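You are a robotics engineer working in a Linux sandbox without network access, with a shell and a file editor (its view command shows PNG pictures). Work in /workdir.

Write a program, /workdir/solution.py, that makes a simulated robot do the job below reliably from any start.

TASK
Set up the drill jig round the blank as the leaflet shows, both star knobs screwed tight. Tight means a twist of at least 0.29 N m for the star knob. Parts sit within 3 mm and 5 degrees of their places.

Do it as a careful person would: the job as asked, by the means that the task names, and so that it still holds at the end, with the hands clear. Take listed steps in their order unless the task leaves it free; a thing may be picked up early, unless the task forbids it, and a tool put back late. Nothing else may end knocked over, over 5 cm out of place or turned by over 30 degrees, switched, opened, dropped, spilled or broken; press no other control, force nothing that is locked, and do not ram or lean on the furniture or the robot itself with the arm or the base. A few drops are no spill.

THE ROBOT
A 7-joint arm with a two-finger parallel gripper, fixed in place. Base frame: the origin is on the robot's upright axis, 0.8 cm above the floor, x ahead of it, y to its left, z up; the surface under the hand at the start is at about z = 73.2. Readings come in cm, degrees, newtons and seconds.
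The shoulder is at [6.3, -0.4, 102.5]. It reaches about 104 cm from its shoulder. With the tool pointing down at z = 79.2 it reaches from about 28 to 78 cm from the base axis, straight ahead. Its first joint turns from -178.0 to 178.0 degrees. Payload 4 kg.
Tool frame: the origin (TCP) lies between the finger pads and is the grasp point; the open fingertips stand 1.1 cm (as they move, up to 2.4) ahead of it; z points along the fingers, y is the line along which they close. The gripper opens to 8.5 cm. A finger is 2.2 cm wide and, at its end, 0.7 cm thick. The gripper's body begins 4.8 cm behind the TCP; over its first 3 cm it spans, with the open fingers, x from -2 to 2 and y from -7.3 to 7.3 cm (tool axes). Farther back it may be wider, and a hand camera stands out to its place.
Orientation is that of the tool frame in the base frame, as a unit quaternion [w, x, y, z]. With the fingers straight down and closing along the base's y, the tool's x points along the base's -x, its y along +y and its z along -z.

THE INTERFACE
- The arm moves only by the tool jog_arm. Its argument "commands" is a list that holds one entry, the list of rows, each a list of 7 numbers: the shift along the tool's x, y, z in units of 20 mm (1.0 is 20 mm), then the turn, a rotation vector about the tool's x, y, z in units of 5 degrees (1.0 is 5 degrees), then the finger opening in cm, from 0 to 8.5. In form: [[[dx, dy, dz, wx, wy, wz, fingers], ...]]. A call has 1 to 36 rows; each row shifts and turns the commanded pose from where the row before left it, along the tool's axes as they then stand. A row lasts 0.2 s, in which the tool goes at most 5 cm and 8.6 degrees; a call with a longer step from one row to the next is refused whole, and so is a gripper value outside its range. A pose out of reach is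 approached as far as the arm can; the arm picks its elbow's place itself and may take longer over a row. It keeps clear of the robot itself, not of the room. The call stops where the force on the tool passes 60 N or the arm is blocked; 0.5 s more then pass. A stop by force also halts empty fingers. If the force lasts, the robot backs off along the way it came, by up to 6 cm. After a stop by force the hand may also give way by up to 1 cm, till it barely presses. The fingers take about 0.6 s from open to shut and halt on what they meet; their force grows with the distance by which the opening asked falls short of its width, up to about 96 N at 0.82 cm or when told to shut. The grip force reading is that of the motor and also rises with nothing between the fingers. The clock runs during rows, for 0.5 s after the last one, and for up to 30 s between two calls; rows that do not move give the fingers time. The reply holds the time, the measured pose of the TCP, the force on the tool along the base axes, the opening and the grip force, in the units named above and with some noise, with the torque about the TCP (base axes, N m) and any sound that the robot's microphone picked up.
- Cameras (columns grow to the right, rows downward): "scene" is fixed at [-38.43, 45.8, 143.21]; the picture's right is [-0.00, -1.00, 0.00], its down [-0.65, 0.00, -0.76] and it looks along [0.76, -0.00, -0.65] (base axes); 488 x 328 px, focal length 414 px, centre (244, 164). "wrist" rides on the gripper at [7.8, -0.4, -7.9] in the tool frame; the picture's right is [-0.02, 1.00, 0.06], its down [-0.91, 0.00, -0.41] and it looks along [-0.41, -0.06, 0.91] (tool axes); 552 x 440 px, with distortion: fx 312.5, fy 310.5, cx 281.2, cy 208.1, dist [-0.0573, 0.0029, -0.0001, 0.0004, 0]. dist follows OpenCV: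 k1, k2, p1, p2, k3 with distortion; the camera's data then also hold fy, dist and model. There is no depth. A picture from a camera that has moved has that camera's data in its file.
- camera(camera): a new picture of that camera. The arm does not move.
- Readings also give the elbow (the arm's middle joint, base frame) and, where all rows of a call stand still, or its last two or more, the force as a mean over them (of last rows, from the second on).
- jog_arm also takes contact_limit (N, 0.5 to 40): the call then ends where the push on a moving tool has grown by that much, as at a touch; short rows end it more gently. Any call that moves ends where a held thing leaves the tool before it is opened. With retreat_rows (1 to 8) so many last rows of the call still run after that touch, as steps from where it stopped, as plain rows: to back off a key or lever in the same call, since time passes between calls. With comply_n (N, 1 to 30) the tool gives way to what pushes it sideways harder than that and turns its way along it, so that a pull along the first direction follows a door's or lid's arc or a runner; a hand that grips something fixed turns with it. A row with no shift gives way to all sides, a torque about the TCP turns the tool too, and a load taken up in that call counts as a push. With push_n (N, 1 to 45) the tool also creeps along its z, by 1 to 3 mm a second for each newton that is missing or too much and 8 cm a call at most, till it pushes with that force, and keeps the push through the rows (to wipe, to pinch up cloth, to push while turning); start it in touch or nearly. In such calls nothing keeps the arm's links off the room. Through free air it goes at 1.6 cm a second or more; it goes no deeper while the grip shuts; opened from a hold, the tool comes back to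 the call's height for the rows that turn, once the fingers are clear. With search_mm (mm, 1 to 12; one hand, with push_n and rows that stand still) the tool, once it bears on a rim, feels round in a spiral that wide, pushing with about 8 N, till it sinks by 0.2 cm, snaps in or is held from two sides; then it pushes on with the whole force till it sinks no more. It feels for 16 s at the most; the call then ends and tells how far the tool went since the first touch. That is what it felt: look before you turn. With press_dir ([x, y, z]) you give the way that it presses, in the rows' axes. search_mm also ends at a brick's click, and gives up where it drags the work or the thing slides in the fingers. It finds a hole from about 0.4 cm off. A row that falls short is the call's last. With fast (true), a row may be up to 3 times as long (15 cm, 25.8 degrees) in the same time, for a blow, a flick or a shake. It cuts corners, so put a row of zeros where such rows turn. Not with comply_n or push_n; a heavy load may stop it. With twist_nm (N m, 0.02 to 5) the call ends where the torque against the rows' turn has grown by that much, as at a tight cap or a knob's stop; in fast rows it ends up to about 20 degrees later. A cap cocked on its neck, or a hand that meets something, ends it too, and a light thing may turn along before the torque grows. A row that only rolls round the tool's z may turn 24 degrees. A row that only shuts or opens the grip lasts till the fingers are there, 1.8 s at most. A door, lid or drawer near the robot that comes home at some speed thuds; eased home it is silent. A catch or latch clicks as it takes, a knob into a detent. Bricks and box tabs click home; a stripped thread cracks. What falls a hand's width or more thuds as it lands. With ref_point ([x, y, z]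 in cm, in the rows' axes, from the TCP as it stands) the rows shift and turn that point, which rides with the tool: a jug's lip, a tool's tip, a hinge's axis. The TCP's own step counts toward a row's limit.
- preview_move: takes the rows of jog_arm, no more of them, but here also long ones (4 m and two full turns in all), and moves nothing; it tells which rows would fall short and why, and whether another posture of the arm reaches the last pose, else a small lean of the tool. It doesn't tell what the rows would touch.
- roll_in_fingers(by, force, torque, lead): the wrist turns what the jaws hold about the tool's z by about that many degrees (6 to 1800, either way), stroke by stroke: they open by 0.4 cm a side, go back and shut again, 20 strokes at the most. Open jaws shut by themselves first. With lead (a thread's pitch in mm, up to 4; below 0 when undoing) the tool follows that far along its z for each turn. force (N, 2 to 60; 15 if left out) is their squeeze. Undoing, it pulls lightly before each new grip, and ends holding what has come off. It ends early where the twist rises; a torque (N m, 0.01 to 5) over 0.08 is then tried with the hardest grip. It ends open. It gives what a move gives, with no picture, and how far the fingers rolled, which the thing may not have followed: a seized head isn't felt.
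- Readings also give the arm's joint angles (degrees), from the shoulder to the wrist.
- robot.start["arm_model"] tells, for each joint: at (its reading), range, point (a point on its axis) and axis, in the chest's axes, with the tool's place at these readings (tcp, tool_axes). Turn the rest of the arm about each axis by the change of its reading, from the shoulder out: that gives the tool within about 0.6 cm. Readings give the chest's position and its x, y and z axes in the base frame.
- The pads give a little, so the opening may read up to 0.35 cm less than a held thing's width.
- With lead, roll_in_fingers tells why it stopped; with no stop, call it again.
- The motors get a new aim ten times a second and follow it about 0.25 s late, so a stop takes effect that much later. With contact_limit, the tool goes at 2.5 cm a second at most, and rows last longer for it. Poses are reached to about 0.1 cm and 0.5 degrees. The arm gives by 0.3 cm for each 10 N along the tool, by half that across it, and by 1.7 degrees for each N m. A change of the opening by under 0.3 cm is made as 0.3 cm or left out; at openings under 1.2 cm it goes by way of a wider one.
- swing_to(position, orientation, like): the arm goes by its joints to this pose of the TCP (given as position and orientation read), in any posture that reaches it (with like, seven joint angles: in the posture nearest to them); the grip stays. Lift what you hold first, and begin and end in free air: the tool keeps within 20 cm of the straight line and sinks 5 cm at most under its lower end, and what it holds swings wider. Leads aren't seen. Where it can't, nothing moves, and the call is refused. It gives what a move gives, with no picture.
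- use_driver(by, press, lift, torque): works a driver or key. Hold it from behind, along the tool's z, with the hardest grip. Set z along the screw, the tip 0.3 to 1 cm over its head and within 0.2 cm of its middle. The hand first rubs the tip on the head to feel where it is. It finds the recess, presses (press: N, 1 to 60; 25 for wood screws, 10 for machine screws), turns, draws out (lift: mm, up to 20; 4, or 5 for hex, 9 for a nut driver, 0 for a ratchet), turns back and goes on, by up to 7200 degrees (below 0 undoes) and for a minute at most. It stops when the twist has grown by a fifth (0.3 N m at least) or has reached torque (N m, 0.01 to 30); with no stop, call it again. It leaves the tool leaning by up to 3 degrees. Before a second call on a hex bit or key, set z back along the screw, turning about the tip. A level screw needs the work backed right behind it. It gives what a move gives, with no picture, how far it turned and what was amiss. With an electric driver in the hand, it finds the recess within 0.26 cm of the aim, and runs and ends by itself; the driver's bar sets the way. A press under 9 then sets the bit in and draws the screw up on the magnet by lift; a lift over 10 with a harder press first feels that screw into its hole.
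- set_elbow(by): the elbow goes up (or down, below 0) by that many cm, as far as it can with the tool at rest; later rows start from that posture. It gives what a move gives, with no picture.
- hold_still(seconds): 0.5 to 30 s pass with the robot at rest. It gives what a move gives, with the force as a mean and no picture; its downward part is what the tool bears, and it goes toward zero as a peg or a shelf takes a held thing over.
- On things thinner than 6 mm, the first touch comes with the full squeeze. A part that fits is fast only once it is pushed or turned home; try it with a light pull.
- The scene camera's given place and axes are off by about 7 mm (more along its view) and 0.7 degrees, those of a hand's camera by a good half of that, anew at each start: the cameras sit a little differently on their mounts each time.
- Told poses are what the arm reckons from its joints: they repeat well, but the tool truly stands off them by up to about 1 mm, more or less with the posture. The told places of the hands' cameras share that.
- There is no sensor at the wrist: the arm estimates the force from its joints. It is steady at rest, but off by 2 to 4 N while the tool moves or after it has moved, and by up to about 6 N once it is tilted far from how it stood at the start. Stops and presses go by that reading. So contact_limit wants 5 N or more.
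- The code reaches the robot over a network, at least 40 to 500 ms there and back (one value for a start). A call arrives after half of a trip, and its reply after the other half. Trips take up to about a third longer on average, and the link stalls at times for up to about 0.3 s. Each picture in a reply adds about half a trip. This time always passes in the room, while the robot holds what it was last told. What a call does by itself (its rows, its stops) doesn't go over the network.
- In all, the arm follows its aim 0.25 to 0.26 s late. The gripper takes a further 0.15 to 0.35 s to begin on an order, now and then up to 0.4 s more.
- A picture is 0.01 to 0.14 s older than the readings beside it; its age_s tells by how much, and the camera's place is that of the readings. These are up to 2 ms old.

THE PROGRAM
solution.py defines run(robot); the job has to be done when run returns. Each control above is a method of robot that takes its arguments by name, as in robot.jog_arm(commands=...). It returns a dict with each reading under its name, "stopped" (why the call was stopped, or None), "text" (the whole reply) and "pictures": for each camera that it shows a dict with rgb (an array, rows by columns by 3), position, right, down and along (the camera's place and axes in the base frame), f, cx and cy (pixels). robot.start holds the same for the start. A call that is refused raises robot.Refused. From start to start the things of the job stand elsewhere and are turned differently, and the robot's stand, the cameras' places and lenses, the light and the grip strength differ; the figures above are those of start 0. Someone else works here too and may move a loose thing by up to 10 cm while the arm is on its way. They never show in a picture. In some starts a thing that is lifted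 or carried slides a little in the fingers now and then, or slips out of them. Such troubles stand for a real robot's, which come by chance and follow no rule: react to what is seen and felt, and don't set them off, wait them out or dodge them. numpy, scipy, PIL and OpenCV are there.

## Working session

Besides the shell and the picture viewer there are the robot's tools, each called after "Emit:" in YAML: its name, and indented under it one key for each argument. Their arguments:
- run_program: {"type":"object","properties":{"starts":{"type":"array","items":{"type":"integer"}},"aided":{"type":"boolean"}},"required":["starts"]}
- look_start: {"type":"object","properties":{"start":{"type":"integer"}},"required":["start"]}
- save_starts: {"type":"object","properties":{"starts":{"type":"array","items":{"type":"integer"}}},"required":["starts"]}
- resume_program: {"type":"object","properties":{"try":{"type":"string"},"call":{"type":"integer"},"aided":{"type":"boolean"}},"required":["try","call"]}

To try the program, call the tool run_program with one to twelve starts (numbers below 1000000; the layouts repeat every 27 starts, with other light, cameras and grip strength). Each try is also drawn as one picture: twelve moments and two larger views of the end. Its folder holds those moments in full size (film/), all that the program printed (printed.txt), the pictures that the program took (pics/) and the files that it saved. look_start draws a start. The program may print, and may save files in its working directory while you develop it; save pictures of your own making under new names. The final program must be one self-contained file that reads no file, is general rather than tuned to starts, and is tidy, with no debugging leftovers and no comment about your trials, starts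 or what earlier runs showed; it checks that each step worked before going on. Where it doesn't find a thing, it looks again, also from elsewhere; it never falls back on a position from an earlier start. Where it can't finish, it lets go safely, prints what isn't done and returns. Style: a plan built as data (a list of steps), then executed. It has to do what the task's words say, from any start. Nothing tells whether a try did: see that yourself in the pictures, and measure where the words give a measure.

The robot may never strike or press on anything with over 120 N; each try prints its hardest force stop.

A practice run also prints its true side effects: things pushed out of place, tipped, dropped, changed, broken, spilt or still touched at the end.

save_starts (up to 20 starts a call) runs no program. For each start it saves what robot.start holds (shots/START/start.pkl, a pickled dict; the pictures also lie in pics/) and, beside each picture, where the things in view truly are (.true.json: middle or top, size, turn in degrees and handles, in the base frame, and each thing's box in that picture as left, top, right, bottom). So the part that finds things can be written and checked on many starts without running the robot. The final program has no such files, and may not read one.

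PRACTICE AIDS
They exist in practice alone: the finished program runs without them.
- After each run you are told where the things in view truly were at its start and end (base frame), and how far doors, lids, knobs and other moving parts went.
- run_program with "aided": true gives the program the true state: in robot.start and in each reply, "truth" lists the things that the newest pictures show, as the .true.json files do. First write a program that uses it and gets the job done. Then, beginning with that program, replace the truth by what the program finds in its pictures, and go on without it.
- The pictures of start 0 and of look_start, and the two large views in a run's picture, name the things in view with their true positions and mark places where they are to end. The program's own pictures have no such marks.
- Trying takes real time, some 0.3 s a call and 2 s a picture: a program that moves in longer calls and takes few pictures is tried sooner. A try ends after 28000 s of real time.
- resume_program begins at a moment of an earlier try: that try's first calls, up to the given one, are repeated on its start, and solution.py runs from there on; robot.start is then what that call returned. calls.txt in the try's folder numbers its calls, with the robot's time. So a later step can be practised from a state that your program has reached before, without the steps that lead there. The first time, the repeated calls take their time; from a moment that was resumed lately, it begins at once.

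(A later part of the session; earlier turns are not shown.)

```bash
cd /workdir && wc -l src/*.py && cat src/a_head.py
```

```text
  348 src/a_head.py
  509 src/b_vision.py
  189 src/c_arm.py
  212 src/d_bench.py
  372 src/e_job.py
 1630 total
"""Set up the drill jig round the blank as the leaflet shows, both star knobs screwed tight.

The hand camera is calibrated on the jig base, the table is surveyed, and each step of PLAN is
then fetched, aligned by sight, put in by feel and checked. Units: cm, degrees, N.
"""
from contextlib import suppress
from copy import copy
from dataclasses import dataclass, replace
from functools import cache, cached_property
from itertools import combinations, product

import cv2
import numpy as np
from scipy import ndimage
from scipy.optimize import least_squares
from scipy.spatial.transform import Rotation


@dataclass(frozen=True, eq=False)
class Kind:
    """A part's shape at scale 1; z counts up from its foot."""
    name: str
    tints: tuple        # the ranges of its face's colour, see tint()
    face: float         # height of its broad top face
    drums: tuple = ()   # upright cylinders: x, radius, foot, top
    block: tuple = ()   # length, width, height
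    holes: tuple = ()   # in the face: x, y, radius
    lobes: float = 0    # depth of the six notches round the last drum
    width: float = 0    # between the pads
    low: float = 0      # how far down the fingertips reach
    rest: float = 0     # the height of the stand that it may be kept on

    @property
    def head(self):
        """Its widest drum."""
        return max(self.drums, key=lambda drum: drum[1])


BLUE = ((-2, -.2), (-2, -.1), (-2, 2))
RED = ((.6, 3), (-.4, 3), (-2, 2))
ORANGE = ((.35, .8), (.3, 3), (-.2, 2))
GOLD = ((0, .45), (.4, 4), (-.6, 2))
STEEL = ((-.15, .15), (-.15, .15), (-.4, 2))
DARK = ((-.15, .15), (-.2, .15), (-3, .1))
BLACK = ((-.15, .15), (-.2, .15), (-3, -.65))

BASE = Kind("jig base", BLUE, 1.8, ((-9, .5, 1.8, 7.3), (9, .5, 1.8, 7.3)), (22.4, 9, 1.8),
            ((-5.6, 0, .565), (5.6, 0, .565), (0, -1.7, .565), (0, 1.7, .565)))
BUTTON = Kind("rest button", BLACK, 2.3, ((0, .46, 0, 1.1), (0, .885, 1.1, 2.3)),
              width=1.78, low=1.4)
PIN = Kind("locating pin", STEEL, 2.3, ((0, .48, 0, 1.1), (0, .885, 1.1, 2.3), (0, .38, 2.3, 3.25)),
           width=1.78, low=1.4)
BLANK = Kind("blank", STEEL, 1.2, block=(13.6, 5.4, 1.2), holes=((-5.6, 0, .425), (5.6, 0, .425)),
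             width=5.4, low=.25)
SPACER = Kind("spacer", STEEL, 3, ((0, 1.1, 0, 3),), holes=((0, 0, .55),), width=2.2, low=1.4)
PLATE = Kind("bush plate", ORANGE, 1, block=(21.2, 4, 1),
             holes=((-9, 0, .545), (-4.2, 0, .785), (-1.4, 0, .935),
                    (1.4, 0, .935), (4.2, 0, .785), (9, 0, .545)), width=4, low=.2, rest=1.15)
GOLD_BUSH = Kind("gold bush", GOLD, 2.3, ((0, .73, 0, 1.2), (0, 1.05, 1.2, 2.3)),
                 holes=((0, 0, .28),), width=2.08, low=1.5)
BLACK_BUSH = Kind("black bush", BLACK, 2.3, ((0, .88, 0, 1.2), (0, 1.2, 1.2, 2.3)),
                  holes=((0, 0, .45),), width=2.38, low=1.5)
WASHER = Kind("washer", DARK, .5, ((0, 1.4, 0, .5),), holes=((0, 0, .53),), width=2.8, low=-.2, rest=1.5)
KNOB = Kind("star knob", RED, 2.9, ((0, 1, 0, 1.75), (0, 2.03, 1.75, 2.9)), lobes=.33,
            width=3.96, low=1.55)


@dataclass(frozen=True, eq=False)
class Step:
    """One part put in its place, in the frame of the base at scale 1."""
    panel: int          # the leaflet's picture
    kind: Kind
    seat: tuple         # where the part's foot ends
    entry: float        # how far above the seat it first meets its hole, pin or stud
    press_fit: bool = False
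    screw: bool = False


PLAN = [
    Step(2, BUTTON, (0, 1.7, .7), 1.1),
    Step(2, BUTTON, (0, -1.7, .7), 1.1),
    Step(3, PIN, (-5.6, 0, .7), 1.1, press_fit=True),
    Step(3, PIN, (5.6, 0, .7), 1.1, press_fit=True),
    Step(4, BLANK, (0, 0, 3), 1),
    Step(5, SPACER, (-9, 0, 1.8), 5.5),
    Step(5, SPACER, (9, 0, 1.8), 5.5),
    Step(6, PLATE, (0, 0, 4.8), 2.5),
    Step(7, GOLD_BUSH, (-4.2, 0, 4.6), 1.2),
    Step(7, GOLD_BUSH, (4.2, 0, 4.6), 1.2),
    Step(7, BLACK_BUSH, (-1.4, 0, 4.6), 1.2),
    Step(7, BLACK_BUSH, (1.4, 0, 4.6), 1.2),
    Step(8, WASHER, (-9, 0, 5.8), 1.5),
    Step(8, WASHER, (9, 0, 5.8), 1.5),
    Step(9, KNOB, (-9, 0, 6.3), 1, screw=True),
    Step(9, KNOB, (9, 0, 6.3), 1, screw=True),
]

TABLE_GUESS = 74.0      # only aims the first pictures
WIDE = 8.5              # the gripper's full opening
BEVEL = .04             # by which a round face looks smaller than its drum
SNUG, TIGHT = .35, .65  # N m; the task asks for 0.29
PITCH = 1.5             # of the studs' thread, mm
UP = np.array([0., 0., 1.])


class Trouble(Exception):
    """A step did not go as it should."""


# ---------------------------------------------------------------- geometry

def wrap(angle, period=360):
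    return (angle + period / 2) % period - period / 2


def turn(vector):
    return Rotation.from_rotvec(vector, degrees=True).as_matrix()


def rot_z(angle):
    c, s = np.cos(np.radians(angle)), np.sin(np.radians(angle))
    return np.array([[c, -s, 0], [s, c, 0], [0, 0, 1]])


def arccos(cosine):
    return np.degrees(np.arccos(np.clip(cosine, -1, 1)))


def heading(vector):
    return np.degrees(np.arctan2(vector[1], vector[0]))


def norm(vectors):
    return np.linalg.norm(vectors, axis=-1)


def tip_reach(opening):
    """How far the fingertips stand ahead of the TCP."""
    return 1.1 + 5.5 * (np.sqrt(1 - ((opening / 2 - .5) / 5.715) ** 2) - .754)


def ring(centre, radius, lobes=0.):
    """Points of a level circle, each followed by its tangent."""
    a = np.linspace(0, 2 * np.pi, int(12 + 24 * radius), endpoint=False)
    out = np.stack([np.cos(a), np.sin(a), 0 * a], 1)
    r = radius - lobes * (1 - np.cos(6 * a[:, None])) / 2
    along = r * np.cross(UP, out) - 3 * lobes * np.sin(6 * a[:, None]) * out
    return np.hstack([centre + r * out, along / norm(along)[:, None]])


def segment(a, b, gap=.3):
    """Points of a straight edge, each followed by its tangent."""
    a, b = np.array(a, float), np.array(b, float)
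    count = max(2, int(norm(b - a) / gap))
    share = (np.arange(count)[:, None] + 1) / (count + 1)
    return np.hstack([a + (b - a) * share, np.tile((b - a) / norm(b - a), (count, 1))])


def slab(start, way, low, high):
    """Where lines enter and leave the space between two planes."""
    way = np.where(np.abs(way) < 1e-9, 1e-9, way)
    a, b = (low - start) / way, (high - start) / way
    return np.minimum(a, b), np.maximum(a, b)


@dataclass
class Pose:
    """A place and attitude of the tool."""
    at: np.ndarray
    axes: np.ndarray

    def world(self, points):
        return self.at + points @ self.axes.T

    def local(self, points):
        return (points - self.at) @ self.axes

    def raised(self, height):
        return Pose(self.at + height * UP, self.axes)

    def backed(self, distance):
        return Pose(self.at - distance * self.axes[:, 2], self.axes)

    def take(self, body):
        """A body of the room in the tool's frame."""
        return replace(body, at=self.local(body.at), axes=self.axes.T @ body.axes)

    def carry(self, body):
        """A body of the tool's frame in the room."""
        return replace(body, at=self.world(body.at), axes=self.axes @ body.axes)


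@dataclass(eq=False)
class Body:
    """A part at some place."""
    kind: Kind
    at: np.ndarray
    axes: np.ndarray
    scale: float
    match: float = 0.       # the share of its outline that the pictures confirm
    endwise: bool = False   # whether the fingers take it by its two ends
    play: float = 1.3       # between it and the open fingers

    @property
    def yaw(self):
        return heading(self.axes[:, 0])

    @property
    def tip(self):
        """Its angle from upright."""
        return round(arccos(self.axes[2, 2]), 1)

    @property
    def size(self):
        """How far it reaches from its middle."""
        return norm(self.skin() - self.middle).max()

    @property
    def top(self):
        return self.world(self.kind.face * UP)

    @property
    def middle(self):
        return self.world(self.kind.face / 2 * UP)

    @property
    def width(self):
        return (self.kind.drums[-1][-1] if self.endwise else self.kind.width) * self.scale

    @property
    def opening(self):
        """The opening of the fingers that go round it."""
        return self.width + self.play

    def world(self, points):
        return self.at + self.scale * np.asarray(points, float) @ self.axes.T

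    def local(self, points):
        return (points - self.at) @ self.axes / self.scale

    def posed(self, middle, axes):
        return replace(self, at=middle - self.scale * self.kind.face / 2 * axes[:, 2], axes=axes)

    def flipped(self):
        """The body turned end for end about its head."""
        _, _, foot, top = self.kind.head
        return replace(self, at=self.world((foot + top) * UP), axes=self.axes * [1, -1, -1])

    def moved(self, change, frame):
        """The body shifted, turned about the middle of its face and scaled, in a frame's axes."""
        axes, scale = turn(frame @ change[3:6]) @ self.axes, self.scale + change[6]
        at = self.top + frame @ change[:3] - scale * self.kind.face * axes[:, 2]
        return replace(self, at=at, axes=axes, scale=scale)

    def face_edges(self):
        kind = self.kind
        edges = [ring((x, y, kind.face), r) for x, y, r in kind.holes]
        edges += [ring((x, 0, top), r - BEVEL, kind.lobes) for x, r, _, top in kind.drums if top == kind.face]
        if kind.block:
            corners = np.array([[-.5, -.5, 1], [.5, -.5, 1], [.5, .5, 1], [-.5, .5, 1]]) * kind.block
            edges += [segment(corners[i - 1], corners[i], .5) for i in range(4)]
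        return np.vstack(edges)

    def skin(self):
        """Points on its edges and broad faces, in the room."""
        kind = self.kind
        points = [ring((x, 0, z), r)[::2, :3] for x, r, foot, top in kind.drums
                  for z in np.linspace(foot, top, 2 + int((top - foot) / 1.8))]
        if kind.block:
            length, width, height = kind.block
            points.append(list(product(np.linspace(-length / 2, length / 2, int(1.3 * length)),
                                       np.linspace(-width / 2, width / 2, int(1.3 * width)), (0, height))))
        return self.world(np.vstack(points))

    def outline(self, eye):
        """The edges that show from an eye point, in the body's own frame."""
        edges = [self.face_edges()]
        if not self.kind.block:
            edges += [ring((0, 0, 0), r) for _, _, r in self.kind.holes]
        for x, r, foot, top in () if self.kind.block else self.kind.drums:
            lobes = self.kind.lobes if top == self.kind.face else 0
            edges.append(ring((x, 0, top if top > self.kind.face else foot), r, lobes))
            sight = self.local(eye) - [x, 0, 0]
            if norm(sight[:2]) > 3 * r and not lobes:
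                for side in (-1, 1):
                    out = r * rot_z(heading(sight) + side * np.degrees(np.arccos(r / norm(sight[:2]))))[:, 0]
                    edges.append(segment(out + [x, 0, foot], out + [x, 0, top], .2))
        edges = np.vstack(edges)
        rays = self.local(eye) - edges[:, :3]
        spread = np.diff(np.cumsum(norm(np.cross(rays, edges[:, 3:])) / norm(rays)).round(), prepend=0) > 0
        return edges[spread & ~self.hides(self.world(edges[:, :3]), eye, -.02)]

    def hides(self, points, eye, margin):
        """Which points the body, grown by a margin, hides from an eye point."""
        start = self.local(points)
        way = self.local(eye) - start
        hidden = np.zeros(len(start), bool)
        if self.kind.block:
            size = np.array(self.kind.block)
            near, far = slab(start, way, size * [-.5, -.5, 0] - margin, size * [.5, .5, 1] + margin)
            hidden |= np.maximum(near.max(1), 0) < np.minimum(far.min(1), 1)
        for x, r, foot, top in self.kind.drums:
            r += margin - (self.kind.lobes if margin < 0 and top == self.kind.face else 0)
            flat, speed = start[:, :2] - [x, 0], (way[:, :2] ** 2).sum(1) + 1e-9
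            closest = -(flat * way[:, :2]).sum(1) / speed
            half = np.sqrt(np.maximum(closest ** 2 - ((flat ** 2).sum(1) - r * r) / speed, 0))
            near, far = slab(start[:, 2], way[:, 2], foot - margin, top + margin)
            hidden |= np.maximum(near, closest - half).clip(0) < np.minimum(far, closest + half).clip(None, 1)
        return hidden

    def distance(self, points):
        """How far points lie outside the body."""
        p = self.local(points)
        gaps = [np.maximum(norm(p[..., :2] - [x, 0]) - r, np.maximum(p[..., 2] - top, foot - p[..., 2]))
                for x, r, foot, top in self.kind.drums]
        if self.kind.block:
            half = np.array(self.kind.block) / 2
            gaps.append((np.abs(p - half * UP) - half).max(-1))
        return self.scale * np.min(gaps, 0)

    def cuts(self, other):
        """Whether another body lies partly inside this one, other than in a hole."""
        points = other.skin()
        inside = self.distance(points) < -.35
        for x, y, r in self.kind.holes:
            inside &= norm(self.local(points)[:, :2] - [x, y]) > r + .2
        return inside.sum() > 3


@dataclass
class Leaflet:
    """The leaflet's wedge: x points behind its lower edge, y along it from the middle."""
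    at: np.ndarray
    axes: np.ndarray
    half: float

    def grid(self, ups, sides):
        """Points on its face, which leans back."""
        return self.at + np.array([[[.51 * up, side, .86 * up] for side in sides] for up in ups]) @ self.axes.T

    @cached_property
    def points(self):
        """Points all over its face and its two side walls."""
        face = self.grid(np.arange(0, 34, 1.3), np.linspace(-self.half, self.half, 34))
        walls = [edge - drop * UP for edge in face[:, [0, -1]] for drop in np.arange(.7, edge[0, 2] - self.at[2], .7)]
        return np.vstack([*face, *walls])
```

```bash
cd /workdir && cat src/e_job.py
```

```text
# ---------------------------------------------------------------- the work

def top_grips(part, level):
    """Poses of the tool, with their cost, that take a part from its upper side."""
    kind = part.kind
    if kind.block:
        ways = product((0, 180), (0, -4, 4), (0, 3), (kind.low,))
    else:
        ways = product(range(0, 360, 6), (0,), (0,), (kind.low, kind.face - .6) if kind is SPACER else (kind.low,))
    for (azimuth, lean, slide, low), tilt in product(ways, range(-16 * bool(part.tip), 53, 4)):
        axes = part.axes @ hand_axes(azimuth, tilt, lean)
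        spot = part.world(low * UP - slide * rot_z(azimuth)[:, 0])
        pose = Pose(spot - axes @ [-min(tilt, 15) / 30, 0, tip_reach(part.width)], axes)
        short = max(0, level + .12 - pose.world(hand_skin(part.width))[:, 2].min())
        yield abs(tilt) + 4 * abs(lean) + 3 * slide + 12 * (low - kind.low), pose.raised(short)


def side_grips(part, level):
    """Poses of the tool, with their cost, that take a toppled round part by its head or by its two ends."""
    if part.endwise:
        spot = part.at + part.width / 2 * part.axes[:, 2]
        ways = [hand_axes(heading(part.axes[:, 2]) + side, tilt) for side, tilt in product((-90, 90), range(-48, 61, 4))]
    else:
        _, _, foot, top = part.kind.head
        spot = part.world(max((foot + top) / 2, top - 1) * UP)
        ways = [part.axes @ hand_axes(heading(part.axes[2]) + azimuth, tilt)
                for azimuth, tilt in product(range(0, 360, 10), range(24, 337, 4))]
    for axes in ways:
        if axes[2, 2] < -.3 and abs(axes[2, 1]) < .55:
            for depth, side in product((.9, .7, .55, .45, .35, .26), (0, .5, -.5, 1, -1)):
                pose = Pose(spot - axes @ [side * (1.1 - depth), 0, tip_reach(part.width) - depth], axes)
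                if min(pose.world(hand_skin(gap))[:, 2].min() for gap in (part.width, part.opening)) > level + .12:
                    yield arccos(-axes[2, 2]) / 3 + 30 * abs(axes[2, 1]) - 15 * depth, pose


class Fitter:
    """Carries out the steps of the plan."""

    def __init__(self, robot):
        self.arm = Arm(robot)
        self.bench = Bench(self.arm)

    def best_pose(self, options, part, rise, least, extra=lambda pose: 0):
        """The cheapest of (cost, pose) options round a part, counting the room for the hand; the pose may be None."""
        arm, rated, best = self.arm, [], (np.inf, None)
        points = self.bench.obstacles(part.at, skip=part)
        points = points[points[:, 2] > part.skin()[:, 2].min() + (-.3 if part.tip else max(part.kind.low, 0) + .3)]
        clutter = self.bench.clutter
        clutter = clutter[(norm(clutter - part.at) < 16) & (clutter[:, 2] > self.bench.level + 1)]
        for cost, pose in options:
            gap = hand_gaps(pose, points, part.opening, part.width).min(initial=9) if arm.reaches(pose, rise) else -9
            if gap > least:
                crowding = 25 * max(0, .9 - gap) ** 2 + 300 * max(0, -gap)
                crowding += 1.2 * np.sqrt(np.sum(hand_gaps(pose, clutter, part.opening) < .3))
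                rated.append((cost + crowding + abs(arm.twist(pose)) / 30, pose))
        for cost, pose in sorted(rated, key=lambda option: option[0]):
            if cost < best[0]:
                best = min(best, (cost + extra(pose), pose), key=lambda option: option[0])
        return best

    def placing(self, held, target, rise, extra=lambda pose: 0):
        """The best pose of the tool that holds a part at a target, turned round the upright as its shape allows."""
        options = []
        for spin in range(0, 360, 180 if held.kind.block else 12):
            axes = rot_z(spin) @ target.axes @ held.axes.T
            options.append((0, Pose(target.middle - axes @ held.middle, axes)))
        return self.best_pose(options, target, rise, .1, extra)[1]

    def fits_in(self, held, step):
        """Whether a part held this way can go straight to its seat."""
        most = 6 if step.screw else 34 if held.kind.block else 18
        return 180 - held.tip < most and self.placing(held, self.bench.seat(step), step.entry + 1) is not None

    @staticmethod
    def resting(held):
        """The attitude in which a held part can be put on the table: upright, else lying, else on its head; or None."""
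        sideways = turn([0, 90, 0]) @ rot_z(-heading(held.axes[2]))
        for axes in [np.eye(3)] if held.kind.block else [np.eye(3), sideways, np.diag([1., -1, -1])]:
            up = axes[2] @ held.axes.T
            fall = .7 if held.kind is WASHER or axes is sideways else -.05
            if min(held.skin() @ up) < min(hand_skin(held.width) @ up) + fall and up[2] < -.35:
                return axes
        return None

    def pick(self, part, step):
        """Take a loose part, by the grip that needs the fewest changes on the way to its seat."""
        def detour(pose):
            held = pose.take(part)
            if self.fits_in(held, step):
                return 0
            axes = self.resting(held)
            if axes is None:
                return np.inf
            return 80 - 60 * axes[2, 2] + .7 * max(0, arccos(-axes[2] @ held.axes[2]) - 45)

        arm, bench = self.arm, self.bench
        grips = top_grips if part.tip < 40 or part.kind.block else side_grips
        ends = (False, True) if grips is side_grips and 50 < part.tip < 130 else (False,)
        options = []
        for part.play, part.endwise in product((1.3, .7), ends):
            cost, pose = self.best_pose(grips(part, bench.level), part, 3, -.8, detour)
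            options.append((cost - 30 * part.play + 40 * part.endwise, pose, part.play, part.endwise))
        _, pose, part.play, part.endwise = min(options, key=lambda option: option[0])
        if not pose:
            bench.loose.remove(part)
            raise Trouble(f"the {part.kind.name} cannot be reached")
        arm.fingers = WIDE if part.kind.block else part.opening + 1
        bench.travel(arm.within_reach(pose.raised(4.5)))
        seen = bench.refind(part, arm.look())
        bench.loose.remove(part)
        if not seen:
            raise Trouble(f"the {part.kind.name} is not where it was")
        change = rot_z(wrap(seen.yaw - part.yaw, 180) if part.kind.block else 0)
        pose = Pose(seen.at + change @ (pose.at - part.at), change @ pose.axes)
        arm.fingers = seen.opening
        arm.touches(pose.raised(3), 12, stride=.4)
        if arm.touches(pose, 12, stride=.4) and arm.pose.at[2] > pose.at[2] + .3:
            raise Trouble(f"the fingers met something on their way to the {part.kind.name}")
        self.close_on(seen)

    def close_on(self, part):
        """Shut the fingers, which centre the part and square it to the pads."""
        arm = self.arm
        arm.grip(0)
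        if not -.45 < arm.opening - part.width < .3:
            raise Trouble(f"the fingers missed the {part.kind.name}")
        held = arm.pose.take(part)
        _, breadth, axis = held.axes.T
        across = breadth if part.kind.block else axis if part.endwise else [0, 1, 0] - axis[1] * axis
        square = np.degrees(np.cross(across * np.sign(across[1]) / norm(across), [0, 1, 0]))
        arm.held = held.posed(held.middle * [1, 0, 1], turn(square) @ held.axes)

    def set_down(self):
        """Put the held part on a free spot: upright if the grip allows, else lying square to the robot."""
        def blocked(points):
            return np.any(relief(points) > np.maximum(points[:, 2] - .3, bench.level))

        def awkwardness(pose):
            if blocked(pose.world(np.vstack([hand_skin(held.opening), held.skin()]))):
                return np.inf
            if target.tip != 90 or not choosy:
                return 0
            regrip = Pose(target.middle, hand_axes(heading(-pose.carry(held).axes[:, 2]), 52)).backed(2.4)
            askew = abs(abs(arm.twist(regrip)) - 70)
            easy = askew < 30 and arm.reaches(regrip, 3) and not blocked(regrip.world(hand_skin(held.opening)))
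            return askew if easy else np.inf

        arm, bench, held = self.arm, self.bench, self.arm.held
        axes, relief = self.resting(held), bench.relief(.5)
        for choosy, spot in product((True, False), bench.free_spots(held.size)):
            target = held.posed(spot, np.eye(3) if axes is None else axes)
            if held.kind.block:
                target = held.posed(spot, rot_z(arm.bearing(spot)))
            target.at[2] += bench.level - target.skin()[:, 2].min()
            pose = self.placing(held, target, 3, awkwardness)
            if pose:
                break
        else:
            raise Trouble(f"there is no free spot for the {held.kind.name}")
        bench.carry(pose.raised(1))
        arm.lower(pose.at[2] - .3, 6, stride=.1)
        arm.release()
        arm.rise(4, stride=1)
        part = bench.inspect(pose.carry(held)) if target.tip else pose.carry(held)
        if part.kind is PIN and part.axes[:, 2] @ pose.carry(held).axes[:, 2] < -.5:
            part = part.flipped()
        if part.match > .45:
            bench.loose.append(part)

    def see_held(self, view):
        """Find how the part sits in the fingers. Only a large part shows how far it has slid down."""
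        held = view.tool.carry(self.arm.held)
        block, lobes = held.kind.block, held.kind.lobes
        slack = [.5, .06, .4, .3, 4, .7] if block else [.4, .05, 0, 0, 0, 4 * bool(lobes)]
        tries = [fit(replace(held, at=held.at + view.tool.axes @ [x, 0, z]), [view], slack,
                     (12, 7, 4, 2) if block else (8, 5, 3, 2), frame=view.tool.axes)
                 for x in (0, -.45, .45) for z in ((0, .4, .8) if block else (0,))]
        best = max(tries, key=lambda body: body.match - norm(body.at - held.at) / 10)
        if best.match > .35:
            self.arm.held = view.tool.take(best)

    def aligned(self, target):
        """The nearest pose of the tool with the held part upright in a target's place."""
        held = self.arm.pose.carry(self.arm.held)
        lean = np.degrees(np.cross(held.axes[:, 2], UP))
        change = turn(lean * (norm(lean) > (0 if held.kind.block else 2)))
        if held.kind.block:
            change = rot_z(wrap(target.yaw - held.yaw, 180)) @ change
        return Pose(target.at + change @ (self.arm.pose.at - held.at), change @ self.arm.pose.axes)

    def insert(self, step):
        """Bring the held part over its seat, feel it in and push it home."""
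        arm, bench = self.arm, self.bench
        entry = step.entry * bench.base.scale
        for attempt in range(5):
            pose = self.placing(arm.held, bench.seat(step), entry + 1,
                                lambda pose: step.screw * max(0, 35 - arm.twist(pose)) / 10)
            if not pose:
                raise Trouble(f"the {step.kind.name} cannot be put in as it is held")
            (arm.move if attempt else bench.carry)(pose.raised(entry + 1))
            view = arm.look()
            self.see_held(view)
            bench.track_jig(view)
            goal = self.aligned(bench.seat(step))
            home, rim = goal.at[2], goal.at[2] + entry
            arm.move(goal.raised(entry + .8), stride=1)
            arm.lower(rim - min(entry, 1.2), 8)
            if arm.pose.at[2] > rim + .25 and not step.kind.block and not attempt:
                arm.held.at += (arm.pose.at[2] - rim) * UP
            elif step.screw:
                if self.start_thread():
                    return
            else:
                if step.press_fit:
                    arm.bear_down(rim - .4, 24)
                if arm.pose.at[2] > rim - .28:
                    arm.push(10, np.zeros((4, 6)), search_mm=3 + attempt)
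                if arm.pose.at[2] < rim - (.05 if attempt > 1 else .2):
                    arm.lower(home - 1, 12)
                    if step.press_fit or arm.pose.at[2] > home + .3:
                        arm.bear_down(home, 42 if step.press_fit else 18 + 4 * attempt)
                if arm.pose.at[2] < (rim - .3 if step.press_fit else home + .55):
                    return
            arm.rise(rim + 1 - arm.pose.at[2], stride=.6)
        raise Trouble(f"the {step.kind.name} does not go in")

    def start_thread(self):
        """Turn the held knob onto its stud; tell whether it then resists a light pull."""
        arm = self.arm
        arm.push(8, np.tile([0, 0, 0, 0, 0, min(2, (arm.joints[6] + 165) / 100)], (20, 1)))
        arm.rise(.1)
        return arm.touches(arm.pose.raised(.9), 5, stride=.06)

    def tighten(self, step):
        """Screw the knob on its stud down till it is snug, then in short turns till it is tight."""
        arm, seat = self.arm, self.bench.seat(step)
        star, ahead = seat.top, tip_reach(seat.width) - 1.15 * seat.scale
        for angle, torque in ((1080, SNUG), (15, TIGHT)):
            for _ in range(5):
                arm.touches(arm.plumb(star, ahead, spare=2.5), 12, stride=.5)
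                reading = arm.note(arm.robot.roll_in_fingers(by=angle, force=20, torque=torque, lead=PITCH))
                arm.fingers, star[:2] = arm.opening, arm.pose.world(ahead * UP)[:2]
                if "rose to the torque" in reading["text"]:
                    break
            else:
                raise Trouble("the star knob does not get tight")

    def press(self, step):
        """Press a part home with the fingertips flat on its face; tell how high it then stands over its seat."""
        arm, seat = self.arm, self.bench.seat(step)
        opening = {PIN: 1.1, SPACER: 1.4, WASHER: 1.4}.get(step.kind, 0) * seat.scale
        pose = arm.plumb(seat.top, tip_reach(opening))
        for clear in (.75, 1.3, step.entry + .5):
            arm.move(pose.raised(clear), stride=1)
            arm.grip(opening)
            if arm.opening < opening + .3:
                break
            arm.grip(seat.opening)
        arm.lower(pose.at[2] - .8, 8)
        arm.bear_down(pose.at[2] - .35, 44)
        height = arm.pose.at[2] - pose.at[2]
        if step.kind is PIN:
            self.check_tip(seat)
        arm.grip(seat.opening)
        return height

    def check_tip(self, pin):
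        """Feel that a pin's thin end is the upper one."""
        self.arm.grip(0)
        if .87 < self.arm.opening / pin.scale < 1.2:
            self.arm.grip(pin.opening)
            self.bench.loose.append(pin.flipped())
            raise Trouble("the locating pin is upside down")

    def proud(self, step):
        """Rise, and tell how high a part stands over its seat."""
        self.arm.rise(max(step.entry, 2) + 2)
        view = self.arm.look()
        self.bench.track_jig(view)
        seat = self.bench.seat(step)
        tries = [fit(replace(seat, at=seat.at + height * UP, axes=rot_z(seat.yaw + spin)), [view],
                     [.04, .04, .4, 0, 0, 10 if seat.kind.lobes else .3], (6, 4, 2), self.bench.jig())
                 for height in np.arange(0, min(step.entry, 2) + .1, .3)
                 for spin in range(0, 60 if seat.kind.lobes else 1, 15)]
        best = max(tries, key=lambda body: body.match)
        if best.match < .45 or norm((best.at - seat.at)[:2]) > .3:
            raise Trouble(f"the {step.kind.name} is not in its seat")
        return best.at[2] - seat.at[2]

    def on_seat(self, part, step):
        """Whether a loose part happens to stand in a step's seat, or right over it."""
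        seat = self.bench.seat(step)
        askew = max(part.tip, abs(wrap(part.yaw - seat.yaw, 180))) > 3 if part.kind.block else part.tip > 18
        return part.kind is step.kind and not askew and norm((part.middle - seat.at)[:2]) < .35

    def hover(self, step):
        """Bring the open fingers over a seat."""
        seat = self.bench.seat(step)
        _, pose = self.best_pose(top_grips(seat, self.bench.level), seat, 1, -.3)
        if not pose:
            raise Trouble(f"the seat of the {step.kind.name} cannot be reached")
        self.arm.fingers = seat.opening
        self.bench.travel(pose.raised(1))

    def fetch(self, step):
        """Get a part for a step into a grip that suits its seat, or else hover over the one that is there."""
        arm, bench = self.arm, self.bench
        for _ in range(6):
            parts = [body for body in bench.loose if body.kind is step.kind
                     and not any(self.on_seat(body, other) for other in PLAN if other is not step)]
            if not parts:
                raise Trouble(f"no {step.kind.name} is in sight")
            part = min(parts, key=lambda body: (not self.on_seat(body, step), not body.tip, bench.base.distance(body.at)))
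            if self.on_seat(part, step):
                bench.loose.remove(part)
                self.hover(step)
                return
            self.pick(part, step)
            if self.fits_in(arm.held, step):
                return
            self.set_down()
        raise Trouble(f"no grip suits the {step.kind.name}")

    def attempt(self, step):
        """Put a part in, and check its height by sight or, where that leaves a doubt, by touch."""
        self.fetch(step)
        if self.arm.held:
            self.insert(step)
            self.arm.release()
        for again in range(3):
            if step.screw:
                self.tighten(step)
            height = self.press(step) if step.press_fit or (again and not step.screw) else self.proud(step)
            if -.3 < height < .2:
                return
        raise Trouble(f"the {step.kind.name} is {height:+.1f} cm off its height")

    def let_go(self):
        """Put down whatever is held and lift the open hand clear."""
        arm = self.arm
        for _ in range(2):
            with suppress(Trouble, arm.robot.Refused):
                if arm.held:
                    self.set_down()
        with suppress(Trouble, arm.robot.Refused):
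            if arm.fingers == 0:
                arm.release()
            arm.rise(max(0, self.bench.level + 18 - arm.pose.at[2]), stride=2)

    def carry_out(self, step):
        """Do a step; after a trouble, look the table over and try again."""
        for again in range(6):
            try:
                if again or not self.bench.table:
                    self.bench.survey()
                self.attempt(step)
                self.bench.done.append(step)
                return True
            except (Trouble, self.arm.robot.Refused) as trouble:
                print(f"Picture {step.panel} of the leaflet: {trouble}.")
                self.let_go()
        return False


def run(robot):
    fitter = Fitter(robot)
    for step in PLAN:
        if not fitter.carry_out(step):
            print("Stopped. Not fitted:", ", ".join(left.kind.name for left in PLAN[PLAN.index(step):]))
            return
    fitter.let_go()
    print("The jig is set up and both knobs are tight.")
```

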